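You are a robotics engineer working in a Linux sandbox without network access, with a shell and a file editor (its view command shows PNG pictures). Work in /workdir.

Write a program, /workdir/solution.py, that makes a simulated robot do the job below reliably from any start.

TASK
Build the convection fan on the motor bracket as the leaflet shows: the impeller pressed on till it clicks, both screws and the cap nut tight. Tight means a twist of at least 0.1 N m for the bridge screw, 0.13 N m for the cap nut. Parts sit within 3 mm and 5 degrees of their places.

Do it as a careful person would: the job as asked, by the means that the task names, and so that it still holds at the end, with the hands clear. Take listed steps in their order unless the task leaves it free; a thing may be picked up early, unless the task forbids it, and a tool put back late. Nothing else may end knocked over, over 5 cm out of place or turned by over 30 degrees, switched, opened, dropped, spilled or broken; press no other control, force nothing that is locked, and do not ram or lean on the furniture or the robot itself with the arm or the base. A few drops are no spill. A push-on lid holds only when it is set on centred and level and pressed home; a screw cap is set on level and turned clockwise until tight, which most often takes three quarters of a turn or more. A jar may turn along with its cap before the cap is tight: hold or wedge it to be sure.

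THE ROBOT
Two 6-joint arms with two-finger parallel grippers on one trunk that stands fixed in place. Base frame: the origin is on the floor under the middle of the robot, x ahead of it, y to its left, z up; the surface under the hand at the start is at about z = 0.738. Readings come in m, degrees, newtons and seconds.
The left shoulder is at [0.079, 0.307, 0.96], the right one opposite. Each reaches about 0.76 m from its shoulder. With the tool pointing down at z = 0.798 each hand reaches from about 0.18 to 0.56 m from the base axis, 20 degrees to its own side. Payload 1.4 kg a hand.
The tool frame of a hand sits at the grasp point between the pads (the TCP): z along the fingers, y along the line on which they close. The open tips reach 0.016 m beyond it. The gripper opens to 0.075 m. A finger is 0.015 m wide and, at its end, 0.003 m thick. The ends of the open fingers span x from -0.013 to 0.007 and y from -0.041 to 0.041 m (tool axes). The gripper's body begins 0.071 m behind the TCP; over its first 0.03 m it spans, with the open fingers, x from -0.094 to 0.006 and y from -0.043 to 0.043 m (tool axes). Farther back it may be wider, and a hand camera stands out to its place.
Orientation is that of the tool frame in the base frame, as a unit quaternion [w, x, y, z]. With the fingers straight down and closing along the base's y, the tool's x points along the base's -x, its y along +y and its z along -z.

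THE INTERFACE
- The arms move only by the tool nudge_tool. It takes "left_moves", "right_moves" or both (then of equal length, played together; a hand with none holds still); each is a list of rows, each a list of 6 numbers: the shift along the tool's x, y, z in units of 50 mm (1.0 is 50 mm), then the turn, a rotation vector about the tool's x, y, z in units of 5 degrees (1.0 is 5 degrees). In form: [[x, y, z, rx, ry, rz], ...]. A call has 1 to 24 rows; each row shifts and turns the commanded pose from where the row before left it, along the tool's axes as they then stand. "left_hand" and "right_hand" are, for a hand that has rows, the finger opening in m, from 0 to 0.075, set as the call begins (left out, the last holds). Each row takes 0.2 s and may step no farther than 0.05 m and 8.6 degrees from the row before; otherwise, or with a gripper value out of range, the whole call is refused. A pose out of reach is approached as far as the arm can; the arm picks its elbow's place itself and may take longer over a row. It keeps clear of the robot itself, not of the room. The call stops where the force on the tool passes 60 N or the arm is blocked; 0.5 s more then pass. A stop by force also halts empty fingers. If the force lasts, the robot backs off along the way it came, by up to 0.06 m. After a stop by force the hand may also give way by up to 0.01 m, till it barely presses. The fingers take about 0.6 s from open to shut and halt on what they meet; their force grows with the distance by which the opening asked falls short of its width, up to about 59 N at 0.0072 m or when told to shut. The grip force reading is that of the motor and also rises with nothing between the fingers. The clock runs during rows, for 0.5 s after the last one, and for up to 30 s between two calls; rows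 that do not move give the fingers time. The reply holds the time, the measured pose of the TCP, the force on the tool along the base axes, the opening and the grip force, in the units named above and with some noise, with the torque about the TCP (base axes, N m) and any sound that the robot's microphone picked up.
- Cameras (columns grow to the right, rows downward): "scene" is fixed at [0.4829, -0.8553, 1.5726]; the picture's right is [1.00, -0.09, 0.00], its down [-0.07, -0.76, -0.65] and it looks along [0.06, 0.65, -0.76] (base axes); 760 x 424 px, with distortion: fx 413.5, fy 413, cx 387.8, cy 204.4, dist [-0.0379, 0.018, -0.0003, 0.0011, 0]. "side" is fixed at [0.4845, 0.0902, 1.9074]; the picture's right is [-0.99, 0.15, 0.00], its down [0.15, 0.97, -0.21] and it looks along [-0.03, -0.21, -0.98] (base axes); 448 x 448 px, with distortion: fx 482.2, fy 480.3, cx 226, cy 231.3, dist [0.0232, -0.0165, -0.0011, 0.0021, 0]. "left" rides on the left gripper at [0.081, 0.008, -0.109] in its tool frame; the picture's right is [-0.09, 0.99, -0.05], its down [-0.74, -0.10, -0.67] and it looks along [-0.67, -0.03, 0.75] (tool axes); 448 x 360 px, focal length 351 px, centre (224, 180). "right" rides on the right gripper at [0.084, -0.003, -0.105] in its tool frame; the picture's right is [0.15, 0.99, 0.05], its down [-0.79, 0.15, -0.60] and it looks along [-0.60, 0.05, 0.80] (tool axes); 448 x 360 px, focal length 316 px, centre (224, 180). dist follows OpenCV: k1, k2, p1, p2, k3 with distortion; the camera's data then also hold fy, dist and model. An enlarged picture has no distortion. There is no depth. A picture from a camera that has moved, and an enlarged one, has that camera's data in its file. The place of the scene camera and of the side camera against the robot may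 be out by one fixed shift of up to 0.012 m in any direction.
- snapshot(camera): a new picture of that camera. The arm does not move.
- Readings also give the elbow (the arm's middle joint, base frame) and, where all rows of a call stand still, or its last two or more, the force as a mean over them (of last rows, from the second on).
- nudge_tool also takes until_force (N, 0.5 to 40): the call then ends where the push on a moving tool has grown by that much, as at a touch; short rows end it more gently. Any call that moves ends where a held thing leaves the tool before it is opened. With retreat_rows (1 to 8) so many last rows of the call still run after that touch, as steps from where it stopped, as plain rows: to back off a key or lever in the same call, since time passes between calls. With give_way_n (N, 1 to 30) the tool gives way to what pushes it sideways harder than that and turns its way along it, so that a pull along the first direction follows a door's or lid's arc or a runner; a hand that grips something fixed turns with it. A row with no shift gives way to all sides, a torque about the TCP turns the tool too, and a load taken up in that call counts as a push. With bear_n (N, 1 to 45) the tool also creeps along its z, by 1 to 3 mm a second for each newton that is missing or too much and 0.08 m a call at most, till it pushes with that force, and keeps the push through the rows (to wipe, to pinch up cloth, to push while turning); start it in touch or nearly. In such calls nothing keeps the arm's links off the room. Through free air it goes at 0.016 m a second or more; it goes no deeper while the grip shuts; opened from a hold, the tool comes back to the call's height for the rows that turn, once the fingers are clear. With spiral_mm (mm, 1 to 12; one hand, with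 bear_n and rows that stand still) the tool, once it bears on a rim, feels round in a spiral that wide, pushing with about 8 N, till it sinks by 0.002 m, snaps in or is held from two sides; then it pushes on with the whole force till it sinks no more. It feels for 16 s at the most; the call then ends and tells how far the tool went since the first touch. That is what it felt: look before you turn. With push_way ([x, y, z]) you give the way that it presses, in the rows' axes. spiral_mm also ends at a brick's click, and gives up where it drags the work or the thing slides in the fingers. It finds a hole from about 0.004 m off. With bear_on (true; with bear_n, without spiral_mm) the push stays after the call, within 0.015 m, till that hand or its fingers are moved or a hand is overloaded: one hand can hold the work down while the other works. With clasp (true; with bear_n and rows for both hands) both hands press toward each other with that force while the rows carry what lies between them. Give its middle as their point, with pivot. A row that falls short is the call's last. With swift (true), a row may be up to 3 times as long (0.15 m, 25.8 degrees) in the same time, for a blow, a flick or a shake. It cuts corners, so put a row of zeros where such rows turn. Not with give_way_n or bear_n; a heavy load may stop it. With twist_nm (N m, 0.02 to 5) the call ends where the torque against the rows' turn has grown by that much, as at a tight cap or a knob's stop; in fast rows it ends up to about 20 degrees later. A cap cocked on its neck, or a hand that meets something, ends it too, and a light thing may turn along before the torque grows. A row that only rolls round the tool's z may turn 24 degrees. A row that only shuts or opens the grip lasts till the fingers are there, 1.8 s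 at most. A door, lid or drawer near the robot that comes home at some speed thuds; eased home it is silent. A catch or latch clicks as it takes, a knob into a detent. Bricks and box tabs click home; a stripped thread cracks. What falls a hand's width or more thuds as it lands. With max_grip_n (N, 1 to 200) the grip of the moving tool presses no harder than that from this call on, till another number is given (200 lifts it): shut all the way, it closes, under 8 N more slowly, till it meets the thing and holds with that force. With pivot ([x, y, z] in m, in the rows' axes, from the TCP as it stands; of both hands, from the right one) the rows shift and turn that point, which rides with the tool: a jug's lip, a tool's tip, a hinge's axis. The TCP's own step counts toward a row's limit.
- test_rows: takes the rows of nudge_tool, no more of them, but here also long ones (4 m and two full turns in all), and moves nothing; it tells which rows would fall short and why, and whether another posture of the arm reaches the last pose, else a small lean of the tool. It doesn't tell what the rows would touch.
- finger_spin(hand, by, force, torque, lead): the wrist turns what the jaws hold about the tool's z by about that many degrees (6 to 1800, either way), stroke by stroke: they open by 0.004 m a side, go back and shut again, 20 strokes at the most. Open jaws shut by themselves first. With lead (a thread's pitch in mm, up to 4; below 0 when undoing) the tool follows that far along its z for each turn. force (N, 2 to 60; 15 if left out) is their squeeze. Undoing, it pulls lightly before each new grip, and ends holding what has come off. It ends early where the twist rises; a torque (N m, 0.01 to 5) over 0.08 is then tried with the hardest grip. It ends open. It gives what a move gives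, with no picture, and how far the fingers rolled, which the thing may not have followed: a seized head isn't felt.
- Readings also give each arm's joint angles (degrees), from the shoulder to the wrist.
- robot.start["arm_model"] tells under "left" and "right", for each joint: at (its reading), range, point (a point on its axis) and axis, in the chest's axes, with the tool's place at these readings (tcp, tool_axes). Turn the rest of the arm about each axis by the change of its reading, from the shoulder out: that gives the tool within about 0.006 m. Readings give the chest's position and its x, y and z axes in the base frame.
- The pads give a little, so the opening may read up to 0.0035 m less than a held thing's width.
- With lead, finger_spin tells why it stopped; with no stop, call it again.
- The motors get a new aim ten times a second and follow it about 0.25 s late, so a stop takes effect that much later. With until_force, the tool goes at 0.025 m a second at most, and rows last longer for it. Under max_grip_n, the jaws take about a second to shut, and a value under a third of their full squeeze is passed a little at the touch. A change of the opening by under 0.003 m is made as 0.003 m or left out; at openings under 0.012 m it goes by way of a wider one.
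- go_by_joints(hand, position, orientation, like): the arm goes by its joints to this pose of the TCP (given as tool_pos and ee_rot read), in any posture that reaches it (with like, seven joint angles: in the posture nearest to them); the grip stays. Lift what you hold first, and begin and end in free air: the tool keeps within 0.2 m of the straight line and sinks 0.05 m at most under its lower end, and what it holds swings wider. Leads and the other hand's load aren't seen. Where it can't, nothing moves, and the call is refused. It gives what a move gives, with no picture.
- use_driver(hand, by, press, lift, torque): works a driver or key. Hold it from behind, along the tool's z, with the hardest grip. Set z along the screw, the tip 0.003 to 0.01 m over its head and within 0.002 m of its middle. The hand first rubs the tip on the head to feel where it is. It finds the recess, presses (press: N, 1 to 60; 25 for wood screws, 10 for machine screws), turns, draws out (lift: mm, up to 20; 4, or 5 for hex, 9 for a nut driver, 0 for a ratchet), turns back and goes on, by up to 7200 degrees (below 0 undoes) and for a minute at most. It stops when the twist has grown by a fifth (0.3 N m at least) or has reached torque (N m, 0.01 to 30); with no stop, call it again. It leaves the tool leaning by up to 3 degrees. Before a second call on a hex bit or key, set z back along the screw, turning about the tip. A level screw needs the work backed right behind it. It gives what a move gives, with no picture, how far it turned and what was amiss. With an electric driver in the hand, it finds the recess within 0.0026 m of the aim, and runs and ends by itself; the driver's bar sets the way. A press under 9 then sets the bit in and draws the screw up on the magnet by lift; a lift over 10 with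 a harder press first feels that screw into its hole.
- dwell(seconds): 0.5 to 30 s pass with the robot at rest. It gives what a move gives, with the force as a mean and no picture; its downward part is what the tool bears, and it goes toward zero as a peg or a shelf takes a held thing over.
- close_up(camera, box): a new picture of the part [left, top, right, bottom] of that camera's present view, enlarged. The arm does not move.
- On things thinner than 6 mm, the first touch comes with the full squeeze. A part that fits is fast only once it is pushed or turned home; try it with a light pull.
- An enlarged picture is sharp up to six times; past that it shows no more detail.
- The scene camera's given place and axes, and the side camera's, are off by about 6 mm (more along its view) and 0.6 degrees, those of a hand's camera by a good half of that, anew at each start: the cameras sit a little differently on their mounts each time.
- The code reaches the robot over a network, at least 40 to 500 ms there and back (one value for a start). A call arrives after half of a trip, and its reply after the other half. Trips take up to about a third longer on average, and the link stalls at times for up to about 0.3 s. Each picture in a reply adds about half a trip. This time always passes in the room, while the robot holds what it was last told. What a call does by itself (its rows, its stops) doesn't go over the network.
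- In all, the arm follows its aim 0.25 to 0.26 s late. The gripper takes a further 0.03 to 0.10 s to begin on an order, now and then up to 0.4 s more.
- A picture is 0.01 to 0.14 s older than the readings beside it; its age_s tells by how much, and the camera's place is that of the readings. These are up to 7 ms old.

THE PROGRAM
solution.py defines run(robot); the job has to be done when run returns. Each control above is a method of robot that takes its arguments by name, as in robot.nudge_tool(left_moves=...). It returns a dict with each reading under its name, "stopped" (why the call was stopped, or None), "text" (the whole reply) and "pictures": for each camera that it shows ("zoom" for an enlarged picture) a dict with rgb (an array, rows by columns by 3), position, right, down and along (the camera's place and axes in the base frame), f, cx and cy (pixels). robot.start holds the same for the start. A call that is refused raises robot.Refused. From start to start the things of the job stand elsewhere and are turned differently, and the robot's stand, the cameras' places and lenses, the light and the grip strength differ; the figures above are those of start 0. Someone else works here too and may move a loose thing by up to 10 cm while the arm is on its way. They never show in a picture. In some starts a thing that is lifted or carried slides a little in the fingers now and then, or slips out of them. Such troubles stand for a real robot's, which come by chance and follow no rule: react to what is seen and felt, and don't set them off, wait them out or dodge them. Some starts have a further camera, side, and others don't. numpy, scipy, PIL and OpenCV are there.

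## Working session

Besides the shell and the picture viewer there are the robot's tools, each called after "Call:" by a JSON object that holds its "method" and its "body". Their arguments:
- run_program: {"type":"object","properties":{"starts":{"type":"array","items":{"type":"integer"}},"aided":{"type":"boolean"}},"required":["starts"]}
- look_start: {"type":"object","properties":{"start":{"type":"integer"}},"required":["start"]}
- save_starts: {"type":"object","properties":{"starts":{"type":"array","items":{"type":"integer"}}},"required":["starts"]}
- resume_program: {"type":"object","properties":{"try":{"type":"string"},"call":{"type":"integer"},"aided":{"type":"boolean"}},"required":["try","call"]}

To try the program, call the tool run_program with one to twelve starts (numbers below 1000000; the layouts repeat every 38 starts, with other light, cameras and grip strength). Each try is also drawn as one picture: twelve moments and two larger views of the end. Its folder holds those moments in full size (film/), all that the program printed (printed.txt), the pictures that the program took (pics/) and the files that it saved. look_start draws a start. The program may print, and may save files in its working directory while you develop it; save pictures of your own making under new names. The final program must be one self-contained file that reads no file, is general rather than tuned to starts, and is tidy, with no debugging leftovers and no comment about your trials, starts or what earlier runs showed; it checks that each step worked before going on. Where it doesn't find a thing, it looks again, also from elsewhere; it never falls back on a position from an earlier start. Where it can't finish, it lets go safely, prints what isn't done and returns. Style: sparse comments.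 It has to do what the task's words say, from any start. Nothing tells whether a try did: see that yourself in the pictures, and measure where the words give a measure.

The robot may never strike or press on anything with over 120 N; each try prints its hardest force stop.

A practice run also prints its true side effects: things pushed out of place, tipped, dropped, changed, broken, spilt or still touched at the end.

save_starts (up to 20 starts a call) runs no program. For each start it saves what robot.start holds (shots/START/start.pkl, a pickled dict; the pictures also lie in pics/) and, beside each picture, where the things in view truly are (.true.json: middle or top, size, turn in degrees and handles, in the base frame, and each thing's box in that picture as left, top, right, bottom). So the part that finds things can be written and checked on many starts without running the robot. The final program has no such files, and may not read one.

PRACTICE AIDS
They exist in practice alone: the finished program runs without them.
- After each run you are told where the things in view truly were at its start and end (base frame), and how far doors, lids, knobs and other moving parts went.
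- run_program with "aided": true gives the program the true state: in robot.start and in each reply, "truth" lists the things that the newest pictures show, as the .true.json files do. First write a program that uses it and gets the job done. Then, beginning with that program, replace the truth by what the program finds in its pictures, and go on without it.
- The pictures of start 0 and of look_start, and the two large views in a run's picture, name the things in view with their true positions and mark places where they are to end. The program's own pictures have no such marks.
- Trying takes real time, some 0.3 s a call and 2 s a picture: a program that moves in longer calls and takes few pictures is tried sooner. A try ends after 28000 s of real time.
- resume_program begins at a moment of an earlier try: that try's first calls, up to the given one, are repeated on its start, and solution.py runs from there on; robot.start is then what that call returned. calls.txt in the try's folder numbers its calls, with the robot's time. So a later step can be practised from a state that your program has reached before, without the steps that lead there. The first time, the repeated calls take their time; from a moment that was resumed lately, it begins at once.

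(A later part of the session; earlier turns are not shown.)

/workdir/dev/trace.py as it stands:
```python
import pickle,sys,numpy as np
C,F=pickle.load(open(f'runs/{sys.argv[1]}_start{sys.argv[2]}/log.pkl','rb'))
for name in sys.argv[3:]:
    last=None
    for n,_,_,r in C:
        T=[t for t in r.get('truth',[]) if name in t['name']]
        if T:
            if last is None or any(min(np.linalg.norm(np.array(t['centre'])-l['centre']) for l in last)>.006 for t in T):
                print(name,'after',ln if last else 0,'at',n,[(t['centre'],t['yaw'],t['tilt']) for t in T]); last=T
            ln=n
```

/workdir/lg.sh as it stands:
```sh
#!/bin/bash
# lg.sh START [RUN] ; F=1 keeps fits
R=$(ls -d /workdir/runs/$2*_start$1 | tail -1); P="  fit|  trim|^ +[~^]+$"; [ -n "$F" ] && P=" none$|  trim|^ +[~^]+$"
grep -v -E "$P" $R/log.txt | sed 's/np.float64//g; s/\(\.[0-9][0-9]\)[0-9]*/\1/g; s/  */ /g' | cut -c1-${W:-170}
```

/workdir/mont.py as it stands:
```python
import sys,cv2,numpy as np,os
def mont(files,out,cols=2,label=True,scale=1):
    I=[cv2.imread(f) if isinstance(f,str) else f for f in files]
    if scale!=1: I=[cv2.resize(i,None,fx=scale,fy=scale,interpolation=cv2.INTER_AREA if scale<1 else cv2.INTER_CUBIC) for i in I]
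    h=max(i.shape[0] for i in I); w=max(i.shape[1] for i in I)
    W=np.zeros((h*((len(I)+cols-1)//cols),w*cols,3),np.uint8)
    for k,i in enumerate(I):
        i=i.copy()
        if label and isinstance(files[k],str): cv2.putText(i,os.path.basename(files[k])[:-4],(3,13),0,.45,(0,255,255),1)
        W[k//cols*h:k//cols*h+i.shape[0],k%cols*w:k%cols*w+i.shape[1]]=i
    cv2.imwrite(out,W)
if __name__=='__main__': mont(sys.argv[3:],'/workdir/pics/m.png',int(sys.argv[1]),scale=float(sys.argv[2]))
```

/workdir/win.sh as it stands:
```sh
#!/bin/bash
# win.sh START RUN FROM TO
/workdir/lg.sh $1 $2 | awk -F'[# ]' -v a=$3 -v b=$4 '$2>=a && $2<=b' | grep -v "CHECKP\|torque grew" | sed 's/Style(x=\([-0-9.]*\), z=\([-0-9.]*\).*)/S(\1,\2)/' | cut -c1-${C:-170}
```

View /workdir/pics/m.png

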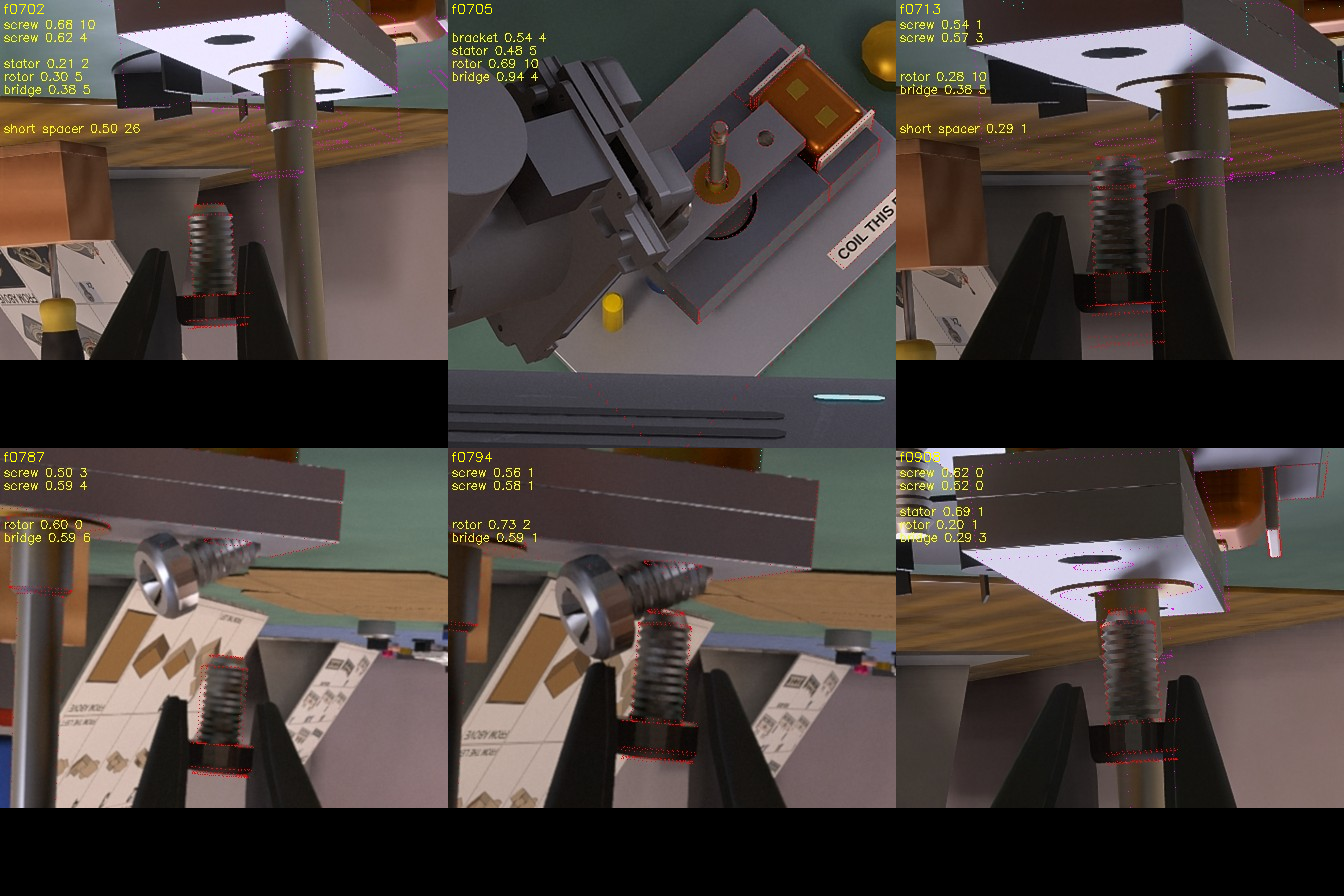

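```bash
cd /workdir && python3 dev/trace.py 038 19 "motor bracket" | tail -8 | cut -c1-140; F=1 C=200 ./win.sh 19 038 826 838; cat /tmp/st.py
```

```text
motor bracket after 0 at 1 [([0.462, 0.008, 0.77], -12.0, 0)]
motor bracket after 359 at 360 [([0.464, 0.002, 0.8], -1.0, 2)]
motor bracket after 360 at 361 [([0.31, -0.022, 0.793], -40.0, 2)]
motor bracket after 363 at 364 [([0.314, -0.019, 0.774], -41.0, 2)]
motor bracket after 832 at 833 [([0.356, -0.024, 0.77], -51.0, 0)]
#826 wiggled [ 0.58 -1.04 -3.42] T(-25,-0,60 y18 t3)
#827 slid 0.0 [1.34 1.75 1.43] [0.6, -0.6, 2.4] T(-25,2,59 y18 t1)
#831 fit right rotor score 0.75 n 96 share 0.31 strain 2.7 d [ 0.7 -0.15 -0.45] [-0.1 -0.17 0. ]
#831 fit right bridge score 0.42 n 124 share 0.63 strain 19.1 d [ 0.99 1.76 -0.01] [ 0.08 -0.23 0.41]
#831 fit right screw score 0.39 n 65 share 0.80 strain 4.4 d [-0.4 0.15 3.11] [-0.29 0.53 0. ]
#832 fit right screw score 0.26 n 175 share 0.71 strain 0.5 d [ 0.3 -0.07 0.56] [-0.05 0.16 -0.01]
#832 fit right screw score 0.26 n 181 share 0.73 strain 0.9 d [ 0.37 -0.11 2.46] [-0.17 -0.65 -0.01]
#834 fit right bracket score 0.10 n 167 share 0.47 strain 0.7 d [0.32 0.45 0.22] [ 0.11 -0. -0.15]
#834 fit right bracket score 0.12 n 177 share 0.50 strain 5.9 d [6.55 3.9 0.63] [ 0.13 -0.14 0.55]
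#834 fit right stator score 0.10 n 324 share 0.61 strain 4.5 d [-1.26 -1.98 -0.97] [-0.24 0.13 -0. ]
#834 fit right rotor score 0.06 n 66 share 0.38 strain 1.2 d [ 1.14 -0.85 -0.33] [-0.08 -0.1 -0.07]
#834 fit right bridge score 0.18 n 148 share 0.85 strain 4.5 d [2.22 0.94 0.34] [ 0.1 -0.25 0.04]
#834 fit right nut score 0.30 n 38 share 0.58 strain 5.0 d [-2.89 0.15 -0.61] [0.01 0.35 0.01]
#834 fit right screw score 0.06 n 47 share 0.92 strain 5.8 d [-2.84 1.29 1.63] [0.07 0.1 0.16]
#835 fit right screw score 0.06 n 145 share 0.90 strain 4.1 d [-1.36 1.87 2.42] [0.1 0.04 0.09]
#835 fit right screw score 0.06 n 163 share 1.00 strain 1.1 d [ 0.05 0.35 10.45] [-0.02 -0.04 0. ]
#837 fit right bracket score 0.03 n 55 share 0.16 strain 0.6 d [ 0.41 -0.91 -0.22] [-0.1 -0.04 -0.06]
#837 fit right bracket score 0.04 n 66 share 0.19 strain 1.6 d [-2.48 1.43 0.24] [0.03 0.05 2.77]
#837 fit right stator score 0.14 n 72 share 0.14 strain 0.2 d [ 0.33 -0.36 -0.2 ] [-0.04 -0.03 -0.01]
#837 fit right rotor score 0.10 n 65 share 0.37 strain 1.9 d [ 1.19 1.5 -0.07] [ 0.13 -0.13 0.01]
#837 fit right bridge score 0.06 n 105 share 0.54 strain 0.3 d [ 0.61 0.15 -0.04] [ 0.01 -0.06 -0.05]
#837 fit right screw score 0.07 n 26 share 0.53 strain 2.1 d [ 1.64 0.66 -1.57] [ 0.03 -0.06 -0.06]
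#838 fit right screw score 0.03 n 76 share 0.45 strain 0.5 d [ 0.41 -0.58 -0.91] [-0.03 -0.02 -0.04]
#838 unseen T(-19,-22,43 y12 t180)
#838 TROUBLE the screw is not where it should be [([327, -23, 792], 12.0, 180), ([406, 199, 746], -75.0, 76)]
import pickle,sys,numpy as np
np.set_printoptions(suppress=True,precision=2,linewidth=200)
C,F=pickle.load(open(f'runs/037_start{sys.argv[1]}/log.pkl','rb'))
a,b=int(sys.argv[2]),int(sys.argv[3]); s=sys.argv[4]
for n,name,kw,r in C:
    if a<=n<=b:
        print(n,name,{k:(v if 'moves' not in k else len(v)) for k,v in kw.items() if k not in('position','orientation')},'t',r['t'],(r['stopped'] or '')[:20],r[s+'_contact_force'],r[s+'_wrist_torque'],r[s+'_grip_width'],r[s+'_grasp_force'],r[s+'_joint angles'],r[s+'_tool_pos'])
        if len(sys.argv)>5 and 'twist_nm' in kw: print(np.array(kw[s+'_moves'])[:8]*[50,50,50,5,5,5])
```

```bash
cd /workdir && cat src/d_vision.py src/e_belief.py
```

```text
# ---------------------------------------------------------------- pictures

# The ranges of lightness, greenness and warmth against the bench.
TONES = {'bench': ((-0.6, 0.3), (-0.35, 1.2), (-0.09, 0.09)), 'dark': ((-9, -0.5), (-2.5, 0.25), (-0.12, 0.14)),
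         'black': ((-9, -0.1), (-2.5, -0.5), (-0.12, 0.14)), 'steel': ((-9, 9), (-2.2, -0.35), (-0.1, 0.2)),
         'grey': ((-0.3, 9), (-2.2, -0.4), (-0.12, 0.16)), 'white': ((-0.15, 9), (-2.2, -0.35), (-0.1, 0.18)),
         'blue': ((-9, 9), (-9, 9), (-9, -0.14)), 'brass': ((-9, 9), (-0.3, 9), (0.2, 9)),
         'copper': ((-9, 9), (-9, 9), (0.25, 9)), 'red': ((-0.7, 9), (-9, -1.3), (0.25, 9))}


class View:
    """A picture, freed of distortion, with its camera's frame and the bench's colour in that camera's other pictures."""

    def __init__(self, picture, frame, greens):
        self.frame, self.greens, self.f = frame, greens, picture['f']
        self.centre = np.array([picture['cx'], picture['cy']]) - 0.5
        self.rgb = np.asarray(picture['rgb'], np.uint8)
        if 'dist' in picture:
            ideal = np.array([[self.f, 0, self.centre[0]], [0, self.f, self.centre[1]], [0, 0, 1]])
            lens = ideal.copy()
            lens[1, 1] = picture.get('fy', self.f)
            self.rgb = cv2.undistort(self.rgb, lens, np.array(picture['dist'], float), None, ideal)
        self.size, self.maps = np.array(self.rgb.shape[1::-1]), {}

    @property
    def soft(self):
        if 'soft' not in self.maps:
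            self.maps['soft'] = cv2.GaussianBlur(self.rgb.astype(np.float32) + 25, (0, 0), 0.7)
        return self.maps['soft']

    def pixels(self, points):
        return points[..., :2] / np.maximum(points[..., 2:], 1e-3) * self.f + self.centre

    def inside(self, pixels, border=3):
        return ((pixels > border) & (pixels < self.size - 1 - border)).all(-1)

    def project(self, T, points, ways):
        """Pixels and normals of edge points."""
        u = self.pixels(apply(T, points))
        t = self.pixels(apply(T, points + ways * 1e-5)) - u
        return u, t[:, ::-1] * [1, -1] / (norm(t, axis=1)[:, None] + 1e-15)

    def nearest_edges(self, u, normals, reach):
        """For each pixel, the offset along its normal to the likeliest edge, and that edge's clearness."""
        steps = np.arange(-2 * reach - 2, 2 * reach + 3) * 0.5
        line = u[:, None] + steps[None, :, None] * normals[:, None]
        along = normals[:, None, ::-1] * [-1, 1]
        colour = sum(cv2.remap(self.soft, (line + k * along).astype(np.float32), None, cv2.INTER_CUBIC,
                               borderMode=cv2.BORDER_REPLICATE) for k in (-2.4, -1.2, 0, 1.2, 2.4))
        slope = norm(colour[:, 2:] - colour[:, :-2], axis=2) / colour.mean((1, 2))[:, None]
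        before, here, after, steps = slope[:, :-2], slope[:, 1:-1], slope[:, 2:], steps[2:-2]
        clear = ((here > before) & (here >= after)) * here ** 2 / (here ** 2 + 0.05 ** 2)
        rows, best = np.arange(len(u)), (clear * here ** 0.25 * np.exp(-2 * (steps / reach) ** 2)).argmax(1)
        a, b, c = before[rows, best], here[rows, best], after[rows, best]
        return steps[best] + np.clip(0.25 * (a - c) / np.minimum(a - 2 * b + c, -1e-6), -0.25, 0.25), clear[rows, best]

    def edge_maps(self, shrink):
        """Eight maps of how clearly an edge with that normal runs through each pixel."""
        if shrink not in self.maps:
            image = cv2.GaussianBlur(np.log(self.soft), (0, 0), 0.5 * shrink)[::shrink, ::shrink]
            gx, gy = cv2.Sobel(image, -1, 1, 0) / 8, cv2.Sobel(image, -1, 0, 1) / 8
            xx, xy, yy = (gx * gx).sum(2), (gx * gy).sum(2), (gy * gy).sum(2)
            maps = []
            for a in np.arange(8) * np.pi / 8:
                across = xx * np.cos(a) ** 2 + xy * np.sin(2 * a) + yy * np.sin(a) ** 2
                clear = across / (across + 5 * (xx + yy - across) + 0.3 * cv2.dilate(xx + yy, None) + 0.025 ** 2)
                clear = clear.astype(np.float32)
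                maps.append(cv2.GaussianBlur(clear, (0, 0), 0.8) - 0.5 * cv2.blur(clear, (15, 15)))
            self.maps[shrink] = np.array(maps)
        return self.maps[shrink]

    def tones(self):
        """For each tone, the pixels that have it, judged against the green bench round them."""
        red, green, blue = cv2.split(np.log(self.soft - 13))
        colour = np.dstack([(red + green + blue) / 3, green - (red + blue) / 2, (red - blue) / 2])
        small = cv2.resize(colour, None, fx=0.25, fy=0.25, interpolation=cv2.INTER_AREA)
        bare = abs(small[..., 2] + 0.05) < 0.2
        if bare.mean() > 0.1:
            bare &= small[..., 1] > np.percentile(small[bare, 1], 88) - 0.05
            self.greens.append(np.median(small[bare], 0))
        usual = np.median(self.greens or [(4.8, 0.18, 0)], 0).astype(np.float32)
        bare = ((small[..., 1] > 0.81 * usual[1] - 0.034) & (abs(small[..., 2] - usual[2]) < 0.12))[..., None]
        sums = cv2.GaussianBlur(np.dstack([small * bare, bare]), (0, 0), 10)
        ground = cv2.resize((sums[..., :3] + 0.02 * usual) / (sums[..., 3:] + 0.02), colour.shape[1::-1])
        colour -= ground
        colour[..., 1] /= 0.5 * ground[..., 1] + 0.09
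        tones = {tone: cv2.inRange(colour, *zip(*ranges)) > 0 for tone, ranges in TONES.items()}
        tones['steel'] |= tones['dark']
        tones['black'] |= tones['dark']
        return tones

    def slide(self, u, normals, reach, shrink):
        """How well an outline matches at each shift up to reach: the shifts and their scores."""
        maps, n = self.edge_maps(shrink), int(np.ceil(reach / shrink))
        kinds = np.round(np.arctan2(normals[:, 1], normals[:, 0]) / np.pi * 8).astype(int) % 8
        total = np.zeros((2 * n + 1, 2 * n + 1), np.float32)
        for kind, (x, y) in zip(kinds, np.round(u / shrink).astype(int).tolist()):
            x0, y0 = max(x - n, 0), max(y - n, 0)
            piece = maps[kind, y0:max(y + n + 1, 0), x0:max(x + n + 1, 0)]
            if piece.size:
                total[y0 - y + n:y0 - y + n + piece.shape[0], x0 - x + n:x0 - x + n + piece.shape[1]] += piece
        return np.stack(np.meshgrid(*[np.arange(-n, n + 1) * shrink] * 2), -1), total / len(u)


def outline(shapes, T, gap):
    """Points and directions of the edges that a camera sees of shapes at pose T in its frame."""
    eye = inv(T)[:3, 3]
    edges = [shape.edges(eye, gap) for shape in shapes]
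    points, ways = np.vstack([e[0] for e in edges]), np.vstack([e[1] for e in edges])
    keep = ~covered(shapes, eye, points, -0.03 * MM)
    return points[keep], ways[keep]


def covered(shapes, eye, points, margin):
    hidden = np.zeros(len(points), bool)
    for shape in shapes:
        if getattr(shape, 'solid', True):
            hidden |= shape.hides(eye, points, margin)
    return hidden


def pixel_rates(view, T, points, normals):
    """How the pixels move along their normals with a twist of the thing."""
    p = apply(T, points)
    pull = np.column_stack([normals, -(normals * p[:, :2]).sum(1) / p[:, 2]]) * (view.f / p[:, 2:]) @ T[:3, :3]
    return np.hstack([pull, np.cross(points, pull)])


class Fit:
    """The pose in a camera's frame at which a drawing best matches the picture's edges, near an expected pose."""

    def __init__(self, view, shapes, T, expected, spread_, hidden, reaches):
        self.T, self.expected, self.score, self.count = T, expected, 0.0, 0
        stiff = inv(spread_ + np.eye(6) * 1e-12)
        for k, reach in enumerate(reaches):
            scale = view.f / T[2, 3]
            if k % 3 == 0:
                points, ways = outline(shapes, T, 4 / scale)
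                keep = view.inside(view.pixels(apply(T, points))) & ~hidden(apply(T, points))
                points, ways, self.share = points[keep], ways[keep], keep.mean()
                if len(points) < 10:
                    return
            u, normals = view.project(T, points, ways)
            miss, clear = view.nearest_edges(u, normals, reach)
            rates, home, x = pixel_rates(view, T, points, normals), untwist(inv(T) @ expected), np.zeros(6)
            noise = np.hypot(0.3, 0.07 * MM * scale)
            width = max(reach / 4, 1.3 * noise)
            ray = np.append(points.mean(0) - inv(T)[:3, 3], np.zeros(3)) * 0.12 * MM * scale / norm(u.std(0))
            left = miss
            for _ in range(4):
                weight = clear / (1 + (left / width) ** 2) ** 1.5 / noise ** 2 / (1.5 + len(u) / 80)
                info, pull = rates.T @ (rates * weight[:, None]), rates.T @ (weight * miss)
                sizing = np.outer(ray, ray) / (1 + ray @ info @ ray)  # a small error of size looks like one of distance
                self.info, self.pull = info - info @ sizing @ info, pull - info @ sizing @ pull
                x = solve(self.info + stiff, self.pull + stiff @ home)
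                left = miss - rates @ (x + sizing @ (pull - info @ x))
            T = T @ twist(x)
        self.T, self.pull, self.count = T, self.pull - self.info @ x, len(u)
        self.score = np.mean(clear * (abs(left) < 0.5 + 1.2 * noise))
        self.strain, self.moved = (home - x) @ stiff @ (home - x), norm((T - expected) @ [*points.mean(0), 1])

    def good(self, least):
        ample = self.count > 70 or self.count > 24 and (self.share > 0.45 or self.moved < 2.5 * MM)
        return self.score > least and self.strain < 40 and ample


def match(view, shapes, guesses, hidden):
    """Searches round each guessed pose, as far as its spread allows, and gives the best Fit or None."""
    starts = []
    for T, spread_ in guesses:
        points, ways = outline(shapes, T, 4 * T[2, 3] / view.f)
        rates = pixel_rates(view, T, np.tile(points.mean(0), (2, 1)), np.eye(2))
        blur = rates @ spread_ @ rates.T + np.eye(2)
        reach = min(3.5 * np.sqrt(np.linalg.eigvalsh(blur)[1]), 200)
        u, normals = view.project(T, points, ways)
        keep = view.inside(u, -reach / 3) & ~hidden(apply(T, points))
        if keep.sum() < 10:
            continue
        shrink = int(np.clip(np.ptp(u[keep], axis=0).max() / 70, 1, max(1, min(reach / 8, 3))))
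        shifts, score = view.slide(u[keep], normals[keep], reach, shrink)
        score -= 0.004 * ((shifts @ inv(blur)) * shifts).sum(-1)
        peaks = score >= cv2.dilate(score, np.ones((5, 5), np.uint8))
        for k in np.argsort(-score[peaks])[:2]:
            step = spread_ @ rates.T @ solve(blur, shifts[peaks][k])
            starts.append((score[peaks][k], T @ twist(step), T, spread_, shrink))
    starts.sort(key=lambda start: -start[0])
    fits = [Fit(view, shapes, T, home, spread_, hidden, (3 + 2 * shrink, 2 + 2 * shrink, 3 + shrink, 4, 3, 3))
            for score, T, home, spread_, shrink in starts[:min(2 + len(guesses) // 3, 6)] if score > 0.7 * starts[0][0]]
    return max((fit for fit in fits if fit.count), key=lambda fit: fit.score - 0.003 * fit.strain, default=None)


# ---------------------------------------------------------------- what is known

class Belief:
    """One Kalman filter over the errors of the arms, the cameras and the places of the things."""

    def __init__(self):
        self.x, self.P = np.zeros(0), np.zeros((0, 0))

    def add(self, deviations):
        slots = list(range(len(self.x), len(self.x) + len(deviations)))
        self.x, self.P = np.pad(self.x, (0, len(slots))), np.pad(self.P, (0, len(slots)))
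        self.P[slots, slots] = np.square(deviations)
        return slots

    def fade(self, slots, keep, noise):
        self.x[slots] *= keep
        self.P[slots] *= keep
        self.P[:, slots] *= keep
        self.P[np.ix_(slots, slots)] += noise

    def slopes(self, quantity, slots):
        value, H = quantity(), []
        for slot in slots:
            self.x[slot] += 1e-6
            H.append((quantity() - value) / 1e-6)
            self.x[slot] -= 1e-6
        return value, np.array(H).T

    def relation(self, a, b):
        """The pose of frame b in frame a, and its covariance."""
        T, slots = inv(a.pose()) @ b.pose(), sorted(set(a.slots()) ^ set(b.slots()))
        H = self.slopes(lambda: untwist(inv(a.pose() @ T) @ b.pose()), slots)[1]
        return T, H @ self.P[np.ix_(slots, slots)] @ H.T

    def learn(self, quantity, slots, info, pull=0.0):
        """Takes in that the quantity is about zero, with that information matrix."""
        before = self.x.copy()
        for _ in range(2):
            value, H = self.slopes(quantity, slots)
            PH = self.P[:, slots] @ H.T
            gain = PH @ inv(np.eye(len(value)) + info @ H @ PH[slots])
            self.x = before + gain @ (pull - info @ (value + H @ (before - self.x)[slots]))
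        self.P -= gain @ info @ PH.T
        self.P = (self.P + self.P.T) / 2


def deviations(across, up, tilt, turn):
    return np.array([across * MM, across * MM, up * MM, tilt * DEG, tilt * DEG, turn * DEG])


class Frame:
    """A pose, known with some error, against a parent frame."""

    def __init__(self, belief, parent, T, errors):
        self.belief, self.parent, self.T, self.own = belief, parent, T, belief.add(errors)

    def fix(self, parent, T):
        self.parent, self.T = parent, inv(parent.pose()) @ T
        self.belief.fade(self.own, 0, 0)

    def doubt(self, errors, axes=np.eye(3), pivot=np.zeros(3)):
        """The covariance of errors along axes of the base frame and about a point of this one."""
        M = np.kron(np.eye(2), self.pose()[:3, :3].T @ axes)
        M[:3, 3:] = np.cross(pivot, M[3:, 3:].T).T
        return M @ np.diag(np.square(errors)) @ M.T

    def loosen(self, doubt):
        self.T = self.local()
        self.belief.x[self.own] = 0
        self.belief.fade(self.own, 1, doubt)

    def local(self):
        return self.T @ twist(self.belief.x[self.own])

    def pose(self):
        return self.local() if self.parent is None else self.parent.pose() @ self.local()

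    def place(self, point=(0, 0, 0)):
        return apply(self.pose(), point)

    def slots(self):
        return self.own + ([] if self.parent is None else self.parent.slots())


class Thing(Frame):
    def __init__(self, kind, *placing):
        super().__init__(*placing)
        self.kind, self.shapes, self.skin, self.weight = kind, DRAWINGS[kind], SKINS[kind], WEIGHTS.get(kind, 0)
        self.middle = (self.skin.min(0) + self.skin.max(0)) / 2
        self.size = norm(self.skin - self.middle, axis=1).max()

    def points(self):
        return apply(self.pose(), self.skin)

    def turns(self, most):
        """Steps of turning about the vertical through its middle, as far as they make it look different."""
        up, step = self.pose()[2, :3], np.clip(6 * MM / self.size, 5 * DEG, 15 * DEG)
        n = int(round(min(most, SYMMETRY.get(self.kind, 0) / 2 if abs(up[2]) > 0.9 else np.pi) / step))
        return [pose(self.middle, rot(up * k * step)) @ pose(-self.middle) for k in range(-n, n + 1)]
```

```bash
cd /workdir && sed -i "s#runs/037_start{sys.argv\[1\]}#runs/{sys.argv[1]}#" /tmp/st.py && cp /tmp/st.py dev/st.py && python3 dev/st.py 038_start19 824 838 right | cut -c1-260; python3 dev/st.py 038_start19 833 833 left | cut -c1-260;  python3 mont.py 3 1 runs/038_start19/f0831.jpg runs/038_start19/f0832.jpg runs/038_start19/f0834.jpg
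```

```text
833 nudge_tool {'right_moves': 18, 'right_hand': 0.075} t 1189.3  [1.1, 1.7, 2.1] [-0.01, 0.02, 0.03] 0.075 0.2 [-47.5, 6.3, 0.0, 91.4, 72.8, 90.0, -1.9] [0.259, 0.5193, 1.0047]Traceback (most recent call last):
  File "/workdir/dev/st.py", line 7, in <module>
    print(n,name,{k:(v if 'moves' not in k else len(v)) for k,v in kw.items() if k not in('position','orientation')},'t',r['t'],(r['stopped'] or '')[:20],r[s+'_contact_force'],r[s+'_wrist_torque'],r[s+'_grip_width'],r[s+'_grasp_force'],r[s+'_joint angles'],r[s+'_tool_pos'])
                                                                                                                         ~^^^^^
KeyError: 't'
```

View /workdir/pics/m.png

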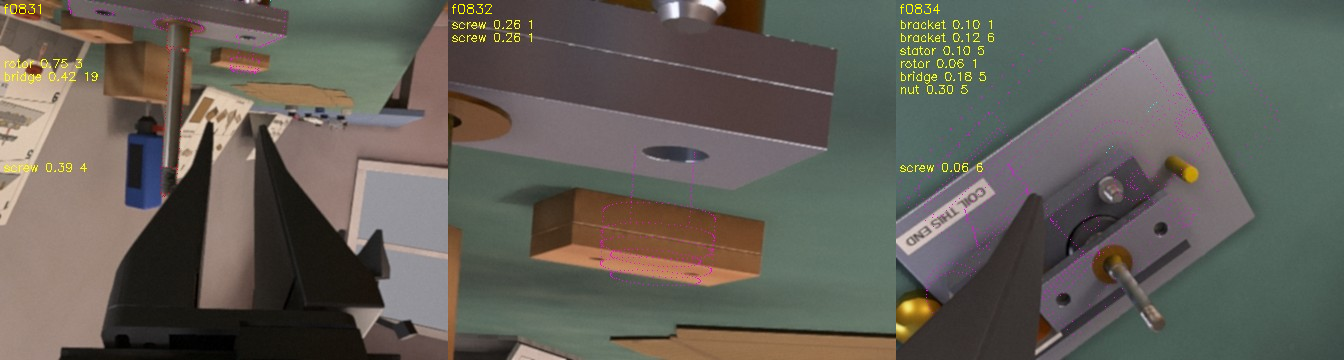

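```bash
cd /workdir && for s in 0 1 6 10 11 13 14 15 16 17 18 19; do awk -v s=$s '/MOUNT screw/{f=1; n=0; printf "%s %s %s %s %s %s %s %s %s\n", s,$1,$4,$8,$9,$10,$11,$12,$13; next} f&&/fit (left|right) (bridge|rotor)/&&n<2{n++; print "     ",$1,$4,$6,$8,$12,$14,$15,$16,$17} f&&/touch|peck/{print "     ",$0} /peck/{f=0}' runs/038_start$s/log.txt | sed 's/  */ /g' | cut -c1-100; done | head -150
```

```text
0 #401 left [-45.66 38.62 8.16 4.97 1.58 -0.97]
 #404 rotor 0.40 37 1.6 [ 0.22 -0.42 -0.08]
 #404 bridge 0.77 243 7.1 [ 0.11 1.54 -0.28]
 #407 touch [ 1.47 -0.43 -0.59] [-0.1, 1.1, 1.7]
 #408 touch [ 0.91 -2.17 -0.63] [-1.2, 1.0, 2.4]
 #415 peck screw 0 [ 0.31 0.32 -0.93] [-1.9, 1.8, 2.4] T(-28,-0,64 y-61 t0)
0 #526 right [ 4.05 63.28 -24.94 73.95 -38.72
 #529 rotor 0.64 17 2.2 [-1.33 0.14 0.06] [-0.01
 #529 bridge 0.96 76 6.1 [-1.86 -0.42 0.07] [-0.14
 #532 touch [-3.5 0.83 0.96] [-1.0, -0.8, 2.0]
 #533 touch [-3.26 0.11 0.37] [-1.0, -1.0, 2.8]
 #537 peck screw 0 [-1.94 0.07 -2.13] [-0.9, 0.0, 0.4] T(26,-2,61 y-18 t2)
1 #599 left [-63.95 59.42 -26.57 71.44 -25.81 55.43]
 #602 rotor 0.66 41 1.1 [ 0.06 -0.02 0.07]
 #602 bridge 0.93 55 3.4 [0.77 0.44 0.32] [0.08
 #605 touch [ 0.43 1.25 -0.17] [-0.5, 2.1, 2.3]
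 #612 peck screw 0 [-0.66 0.3 -2.44] [-1.5, -0.1, 0.0] T(-25,-1,61 y42 t1)
1 #728 left [-37.95 16.92 54.12 -34.33 7.95 6.88]
 #730 rotor 0.75 81 26.5 [-1.1 1.66 0.07] [
 #730 bridge 0.23 177 5.5 [-0.09 0.04 -0.25] [-0.36
 #733 touch [-0.64 0.61 -1.21] [0.3, 0.4, 1.1]
 #734 touch [ 1.74 -2.4 -1.22] [-1.4, 0.7, 2.5]
 #738 peck screw 0 [-1.19 0.52 -1.91] [-1.3, 0.1, 2.3] T(28,1,64 y-32 t1)
6 #492 right [ 52.11 60.37 -23.02 68.13 31.14
 #495 rotor 0.68 34 23.2 [ 0.11 -0.04 -0.51]
 #495 bridge 0.68 108 10.4 [-0.19 0.36 0.09] [-0.27
 #498 touch [2.06 1.54 0.35] [-1.7, -3.1, 1.6]
 #499 touch [ 3.21 2.04 -0.65] [-0.4, 0.0, 2.7]
 #511 peck screw 0 [-1.08 -1.84 -2.17] [-1.3, -1.2, -0.4] T(-25,-1,61 y130 t3)
10 #483 left [-49.69 59.71 -19.05 69.86 -38.49 55.94]
 #486 rotor 0.89 29 10.1 [ 0.07 -0.03 0.16]
 #486 bridge 0.88 82 0.2 [-0.07 0.03 0.13] [0.15
 #489 touch [ 0.73 1.81 -0.4 ] [-1.0, 1.4, 2.0]
 #490 touch [ 0.62 1.59 -0.82] [0.4, 1.8, 2.5]
 #495 peck screw 0 [-1.39 1.51 -4.54] [-2.6, 2.6, 2.1] T(-25,2,60 y-11 t2)
10 #598 left [ -6.98 56.12 -22.37 70.15 20.99
 #601 rotor 
 #601 bridge 0.56 68 0.9 [ 0.06 -0. 0.12]
 #604 touch [ 1.93 0.22 -1.16] [1.3, -0.4, 0.9]
 #605 touch [ 0.32 -0.33 -2.38] [0.1, 0.2, 2.5]
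 #617 peck screw 0 [ 0.44 0.93 -2.41] [-0.7, 0.5, 1.2] T(25,-0,63 y-113 t2)
11 #532 right [ 30.59 51.73 -6.94 55.62 -34.06
 #535 rotor 0.84 51 33.0 [-0.04 -0.02 -0.58] [
 #535 bridge 0.75 99 1.6 [ 0.33 -0.22 -0.16]
 #538 touch [-0.73 0.87 0.29] [-0.3, -0.5, 2.1]
 #539 touch [-0.49 1.17 0.09] [-0.5, -0.4, 2.2]
 #540 touch [-0.68 1.34 -0.7 ] [-1.2, -0.7, 4.4]
 #552 peck screw 0 [-2.07 -1.16 -3.31] [-1.7, -0.9, 0.7] T(-27,1,61 y151 t1)
11 #688 left [-25.26 57.6 -20.89 69.74 23.52 -47.3
 #691 rotor 0.57 31 19.2 [-0.01 -0.2 0.68] [-0.13
 #691 bridge 0.27 102 0.8 [ 0.01 -0.02 0.24]
 #694 touch [ 0.36 -0.15 -1.04] [0.5, 0.2, 1.4]
 #695 touch [-1.89 -1.09 -1.74] [0.9, 0.4, 2.0]
 #696 touch [-2.95 -0.86 -2.12] [1.5, -0.6, 4.0]
 #705 peck screw 0 [-1.48 0.47 -3.5 ] [-0.4, 0.2, -0.5] T(25,1,60 y-103 t2)
13 #538 left [-21.34 56.66 -16.93 74.85 28.37 -45.65]
 #541 rotor 0.52 11 0.1 [0. 0.01 0.07] [-0.02
 #541 bridge 0.97 87 10.9 [-0.26 -1.48 0.08] [
 #544 touch [ 1.79 -0.26 0.02] [-1.0, 0.4, 1.8]
 #545 touch [ 0.41 -0.56 -0.12] [-0.1, -0.1, 3.0]
 #550 peck screw 0 [-2.27 1.06 -4.49] [-1.9, 1.0, 1.4] T(-25,-1,59 y168 t1)
13 #728 left [-19.34 40.48 5.99 61.5 18.84 -44.33]
 #731 rotor 0.12 54 5.0 [ 0.87 1.88 -0.11]
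 #731 bridge 0.13 105 3.2 [ 0.63 -1.77 -0.09]
13 #742 left [-20.27 40.78 4.96 61.55 18.78 -45.7
 #744 rotor 0.11 33 2.4 [ 0.09 -2.37 0.39]
 #744 bridge 0.18 108 19.0 [ 7.06 -1.65 0.84]
 #750 touch [ 0.26 -0.63 -2.18] [0.0, 0.2, 1.5]
 #751 touch [ 0.01 -0.63 -5.4 ] [-0.1, -0.8, 1.0]
 #752 touch [ 0.53 -0.8 -8.2 ] [-0.8, 0.6, 0.8]
 #759 peck screw 0 [-2.31 0.52 -4.76] [-1.3, 0.9, 1.6] T(26,-45,63 y136 t1)
14 #432 left [-30.19 62.97 -28. 70.24 40.41 -64.63]
 #435 rotor 0.84 56 10.9 [-0.02 0.03 0.32] [-0.28
 #435 bridge 0.87 89 0.0 [ 0.07 0.04 -0.
 #438 touch [ 0.46 -0.69 -0.93] [-2.0, 1.7, 1.4]
 #439 touch [ 1.43 -0.69 -1.2 ] [-2.8, 1.2, 1.6]
 #440 touch [ 0.23 -2.01 -1.38] [0.4, 0.0, 2.6]
 #446 peck screw 0 [-1.65 0.13 -3.92] [-2.3, 2.4, 2.5] T(-25,1,60 y30 t1)
14 #545 right [ 66.15 54.89 -21.67 71.53 21.89
 #548 rotor 0.18 27 0.3 [0.03 0.01 0.1 ]
 #548 bridge 0.30 59 0.2 [-0.01 -0.01 -0.01] [
 #551 touch [ 0.78 0.22 -0.12] [1.3, 0.9, 1.6]
 #552 touch [ 1.11 -0.25 -0.54] [0.5, 0.4, 1.6]
 #553 touch [ 1.23 -1.37 -0.7 ] [0.7, 0.1, 2.1]
 #561 peck screw 0 [-0.26 0.3 -0.36] [-2.2, -1.1, 2.8] T(28,0,63 y-104 t1)
15 #401 right [ 25.84 53.57 -17.04 71.4 -13.25
 #404 rotor 0.66 50 3.1 [ 0.05 0.1 -0.02]
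 #404 bridge 0.87 102 1.9 [0.23 0.59 0.25] [-0.15
 #407 touch [ 0.1 0.74 -0.35] [0.3, 0.6, 2.2]
 #408 touch [-1.41 0.18 -0.77] [-1.0, 0.3, 3.7]
 #415 peck screw 0 [ 0.71 0.08 -0.07] [0.4, -0.5, 2.6] T(-27,-1,64 y93 t5)
15 #505 right [ 64.71 54.64 -13.06 71.96 27.61
 #508 rotor 0.52 50 0.6 [-0.03 -0.01 -0.15] [
 #508 bridge 0.50 75 3.1 [0.02 0.05 0.14] [-0.11
 #511 touch [0.82 0.58 0.35] [0.1, -0.5, 1.7]
 #512 touch [1.21 0.07 0.27] [-0.6, -1.2, 3.0]
 #520 peck screw 0 [-0.46 -0.54 -3.22] [-0.6, 0.0, 0.2] T(26,0,61 y34 t1)
16 #483 left [-48.19 36.14 29.53 -34.42 -1.26 -1.94]
 #486 rotor 0.42 88 7.3 [-0.68 1.21 0.64] [0.19
 #486 bridge 0.88 276 18.7 [1.37 1.86 0.3 ]
 #489 touch [-0.55 -0.93 -0.29] [-1.7, 2.1, 1.3]
 #490 touch [ 1.71 -3.56 -0.62] [-0.1, 0.5, 1.1]
 #491 touch [ 1.56 -3.53 -0.98] [-1.0, 0.2, 3.3]
 #495 peck screw 0 [ 0.78 0.23 -1.12] [-2.4, 0.4, 2.2] T(-27,2,64 y177 t0)
16 #612 left [-65.17 67.57 -34.67 44.84 -43.77 105.98]
 #615 rotor 0.84 87 21.0 [2.76 3.44 0.86] [
 #615 bridge 0.23 109 4.6 [-0.16 -0.31 0.23] [-0.06
 #618 touch [-0.17 0.63 -0.77] [0.5, 0.3, 1.3]
 #619 touch [ 0.91 -1.44 -0.93] [-1.5, 4.0, 1.5]
 #620 touch [ 1.89 -3.9 -0.64] [-0.2, 1.1, 0.1]
 #630 peck screw 0 [ 0.13 0.56 -1.28] [-1.0, -0.3, 2.0] T(28,2,64 y118 t1)
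17 #492 right [ 32.62 10.77 57.34 -28.29 12.13
 #495 rotor 0.89 75 1.7 [0.39 0.4 1.2 ]
 #495 bridge 0.81 192 1.4 [-0.37 0.12 -0.67] [-0.19
 #498 touch [ 1.36 0.53 -0.01] [0.0, -0.2, 1.8]
 #499 touch [ 4.02 3.73 -0.24] [0.9, 0.1, 2.1]
 #500 touch [ 4.15 3.22 -0.7 ] [-0.9, -0.7, 4.0]
 #507 peck screw 0 [-1.23 -0.31 -3.62] [-1.3, 0.3, 1.6] T(-27,-1,60 y62 t0)
17 #631 right [ 14.82 14.98 60.98 -42.3 -14.29
 #634 rotor 0.76 104 21.9 [-2.87 -0.98 1.09] [
 #634 bridge 0.38 157 2.5 [-0.14 -0.14 -0.04] [0.07
 #637 touch [ 2.06 0.86 -0.51] [-0.8, 0.2, 1.0]
 #638 touch [ 3.21 0.47 -0.94] [0.9, 0.8, 1.6]
 #639 touch [ 6.08 2.2 -0.93] [-1.5, -0.1, 3.8]
 #646 peck screw 0 [-0.36 -0.06 -0.45] [-1.0, -0.8, 2.4] T(25,-2,63 y20 t3)
18 #704 left [-52.76 33.4 15.9 -0.57 -0.04 -4.47]
 #707 rotor 0.44 55 2.1 [1.18 0.12 1.21] [-0.14
 #707 bridge 0.73 267 8.1 [3.05 1.92 0.46] [
 #710 touch [ 0.51 -0.41 0.15] [0.1, 0.8, 2.0]
 #711 touch [ 1.4 -1.62 -0.22] [0.1, 0.6, 3.3]
 #719 peck screw 0 [-0.69 1.28 -4.22] [-0.4, 0.7, 0.6] T?
19 #699 left [-50.13 13.84 65.25 -47.89 6.46 2.77]
 #702 rotor 0.30 88 4.5 [-1.65 -1.27 0.62] [-0.05
 #702 bridge 0.38 298 5.4 [0.51 0.41 2.14] [-0.01
 #708 touch [ 0.11 -0.36 -2.21] [-0.1, -0.5, 1.4]
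 #709 touch [ 0.79 1.23 -5.33] [-1.2, 0.0, 0.4]
 #710 touch [ 0.81 -0.8 -6.7 ] [0.1, 0.3, 2.0]
 #714 peck screw 0 [-2.39 2.51 -6.21] [0.0, 0.8, 0.5] T(-27,-1,64 y-69 t4)
19 #784 right [ 46.56 13.04 65.67 -48.04 -16.07
 #787 rotor 0.60 111 0.3 [ 0.34 -0.54 -0.1
 #787 bridge 0.59 165 6.4 [0.14 0.39 0.16] [-0.04
 #790 touch [1.98 0.9 0.34] [0.4, 0.4, 2.1]
 #791 touch [3.13 2.55 0.24] [0.5, 0.5, 2.8]
 #798 peck screw 0 [1.22 1.51 0.78] [-1.4, -0.5, 1.5] T(-25,4,65 y18 t2)
19 #898 left [-45.13 17.14 57.69 -42.44 6.98 3.12]
 #901 rotor 0.25 90 0.3 [-0.2 0.22 0.06] [
 #901 bridge 0.47 231 17.2 [-1.83 1.67 0.36] [
 #904 touch [ 1.83 -0.35 -1.55] [1.2, 0.0, 0.9]
 #905 touch [ 2.25 -2.46 -1.97] [0.6, 0.1, 2.4]
 #910 peck screw 0 [ 0.33 0.24 -1.43] [-0.3, 1.4, 3.2] T(-25,1,64 y-119 t1)
```

```bash
cd /workdir && python3 mont.py 3 1 runs/038_start14/f0548.jpg runs/038_start11/f0691.jpg runs/038_start16/f0615.jpg runs/038_start17/f0634.jpg runs/038_start1/f0730.jpg runs/038_start19/f0901.jpg; cat src/b_shapes.py
```

```text
# ---------------------------------------------------------------- shapes

def spread(length, gap, least, most):
    n = int(np.clip(length / gap, least, most))
    return (np.arange(n) + 0.5) / max(n, 1)


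class Lines:
    """Straight edges that hide nothing."""
    solid, tone = False, None

    def __init__(self, pairs):
        self.pairs = np.array(pairs, float) * MM

    def edges(self, eye, gap):
        points, ways = [], []
        for a, b in self.pairs:
            length = norm(b - a)
            share = spread(length, gap, 0, 24)[:, None]
            points.append(a + share * (b - a))
            ways.append(0 * share + (b - a) / length)
        return np.vstack(points), np.vstack(ways)


class Hull:
    """A convex solid round some corners."""

    def __init__(self, corners):
        self.corners = np.array(corners, float) * MM
        self.planes = np.unique(ConvexHull(self.corners).equations.round(9), axis=0)

    def distance(self, points):
        return (self.planes[:, :3] @ points.T + self.planes[:, 3:]).max(0)

    def hides(self, eye, points, margin):
        rate = (points - eye) @ self.planes[:, :3].T + 1e-15
        t = (margin - self.planes[:, 3] - self.planes[:, :3] @ eye) / rate
        return np.where(rate < 0, t, 0).max(1) < np.where(rate > 0, t, 1).min(1).clip(max=1)


class Box(Hull, Lines):
    solid = True

    def __init__(self, xs, ys, zs, tone=None, turn=0.0):
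        corners = np.array(list(itertools.product(xs, ys, zs)), float) @ rot(UP * turn).T
        Hull.__init__(self, corners)
        Lines.__init__(self, [corners[[i, i | bit]] for i in range(8) for bit in (1, 2, 4) if not i & bit])
        self.tone = tone

    def skin(self, gap):
        sides = self.corners[[4, 2, 1]] - self.corners[0]
        grid = np.array(list(itertools.product(*(np.linspace(0, 1, int(norm(s) / gap) + 2) for s in sides))))
        return self.corners[0] + grid[((grid == 0) | (grid == 1)).any(1)] @ sides


class Round:
    """An upright cylinder; without height, a mere circle."""

    def __init__(self, radius, zs, tone=None, x=0.0, bore=0.0):
        self.radius, self.bore, self.tone = radius * MM, bore * MM, tone
        self.low, self.high = np.broadcast_to(zs, 2) * MM
        self.centre = np.array([x * MM, 0, 0])
        self.solid = self.high > self.low

    def circle(self, radius, z, gap):
        a = spread(2 * np.pi * radius, gap, 8, 56) * 2 * np.pi
        out = np.column_stack([np.cos(a), np.sin(a), 0 * a])
        return self.centre + radius * out + UP * z, out[:, [1, 0, 2]] * [-1, 1, 0]

    def edges(self, eye, gap):
        parts = [self.circle(r, self.high, gap) for r in (self.radius, self.bore) if r]
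        offset = eye - self.centre
        if self.solid and norm(offset[:2]) > self.radius:
            parts.append(self.circle(self.radius, self.low, gap))
            seen = (self.high - self.low) * norm(offset[:2]) / norm(offset)
            z = self.low + spread(seen, gap, 0, 20)[:, None] * (self.high - self.low)
            for side in (1, -1):
                a = bearing(offset) + side * np.arccos(self.radius / norm(offset[:2]))
                parts.append((self.centre + self.radius * np.array([np.cos(a), np.sin(a), 0]) + z * UP, 0 * z + UP))
        return np.vstack([p[0] for p in parts]), np.vstack([p[1] for p in parts])

    def hides(self, eye, points, margin):
        ray, e = points - eye, (eye - self.centre)[:2]
        a, b = (ray[:, :2] ** 2).sum(1) + 1e-15, ray[:, :2] @ e
        half = np.sqrt(np.maximum(b * b - a * (e @ e - (self.radius + margin) ** 2), 0))
        ends = np.sort((np.array([[self.low - margin], [self.high + margin]]) - eye[2]) / (ray[:, 2] + 1e-15), 0)
        enter, leave = np.maximum((-b - half) / a, ends[0]).clip(0), np.minimum((-b + half) / a, ends[1]).clip(max=1)
        half = np.sqrt(np.maximum(b * b - a * (e @ e - self.bore ** 2), 0))
        return (enter < leave) & ((enter < (-b - half) / a) | (leave > (-b + half) / a))

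    def skin(self, gap):
        rings = [(self.radius, z) for z in np.linspace(self.low, self.high, int((self.high - self.low) / gap) + 2)]
        rings += [(r, self.high) for r in np.arange(self.radius - gap, self.bore, -gap)]
        return np.vstack([self.circle(r, z, gap)[0] for r, z in rings])


def path(*corners):
    return Lines(list(zip(corners, corners[1:])))


def patch(xs, ys, z):
    return path(*[(xs[i], ys[j], z) for i, j in ((0, 0), (0, 1), (1, 1), (1, 0), (0, 0))])


def vanes(count, radii, half, zs, tone):
    return [Box(radii, (-half, half), zs, tone, 2 * np.pi * k / count) for k in range(count)]
```

View /workdir/pics/m.png

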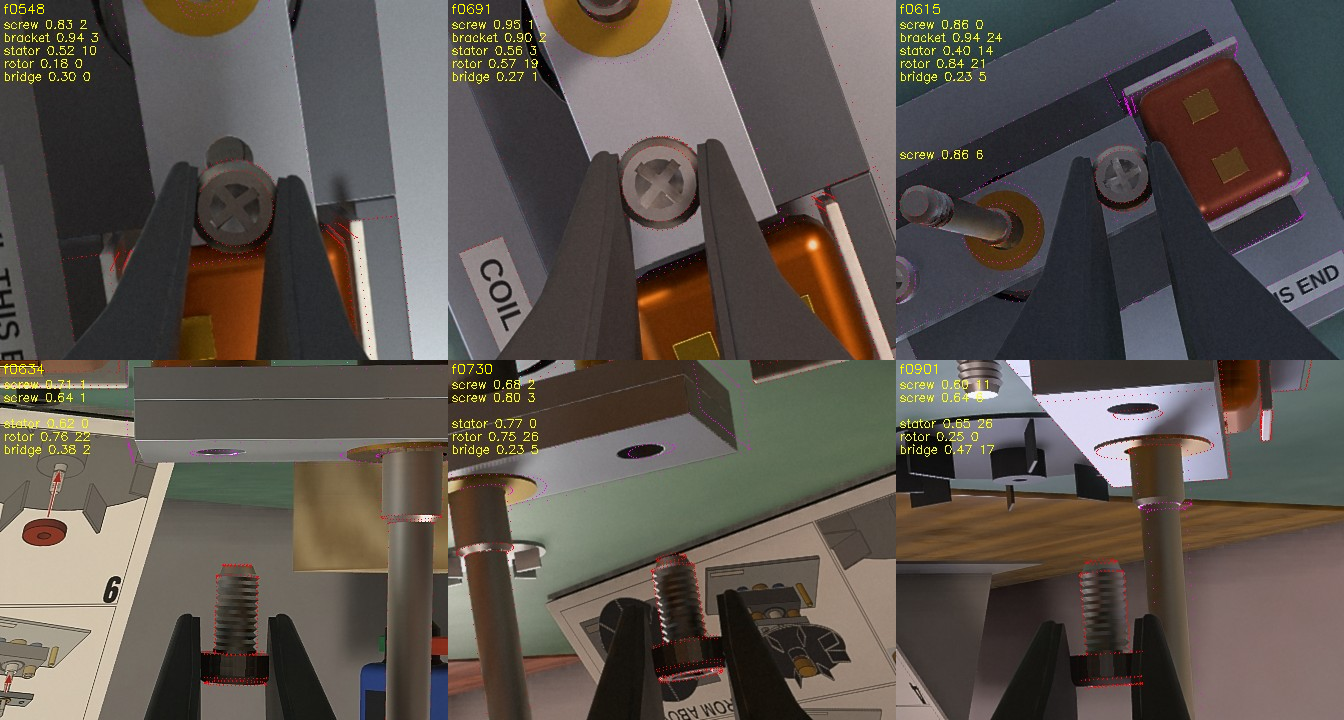

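```bash
cd /workdir; ls runs/038_start19/pics | wc -l; ls runs/038_start19/pics | head -8; ls runs/038_start19/pics | tail -3; ls runs/038_start14/pics | wc -l; grep -c "close_up\|snapshot" runs/038_start14/calls.txt; cat dev/off.py; df -h . | tail -1; du -sh runs
```

```text
2604
000_left.json
000_left.png
000_right.json
000_right.png
000_scene.json
000_scene.png
000_side.json
000_side.png
985_right.png
986_zoom.json
986_zoom.png
424
208
exec(open('/workdir/dev/lib.py').read())
import sys; _OUT=sys.stdout; SAVE_FITS=False
/dev/vda        252G  8.2G   73G  11% /
6.7G	runs
```

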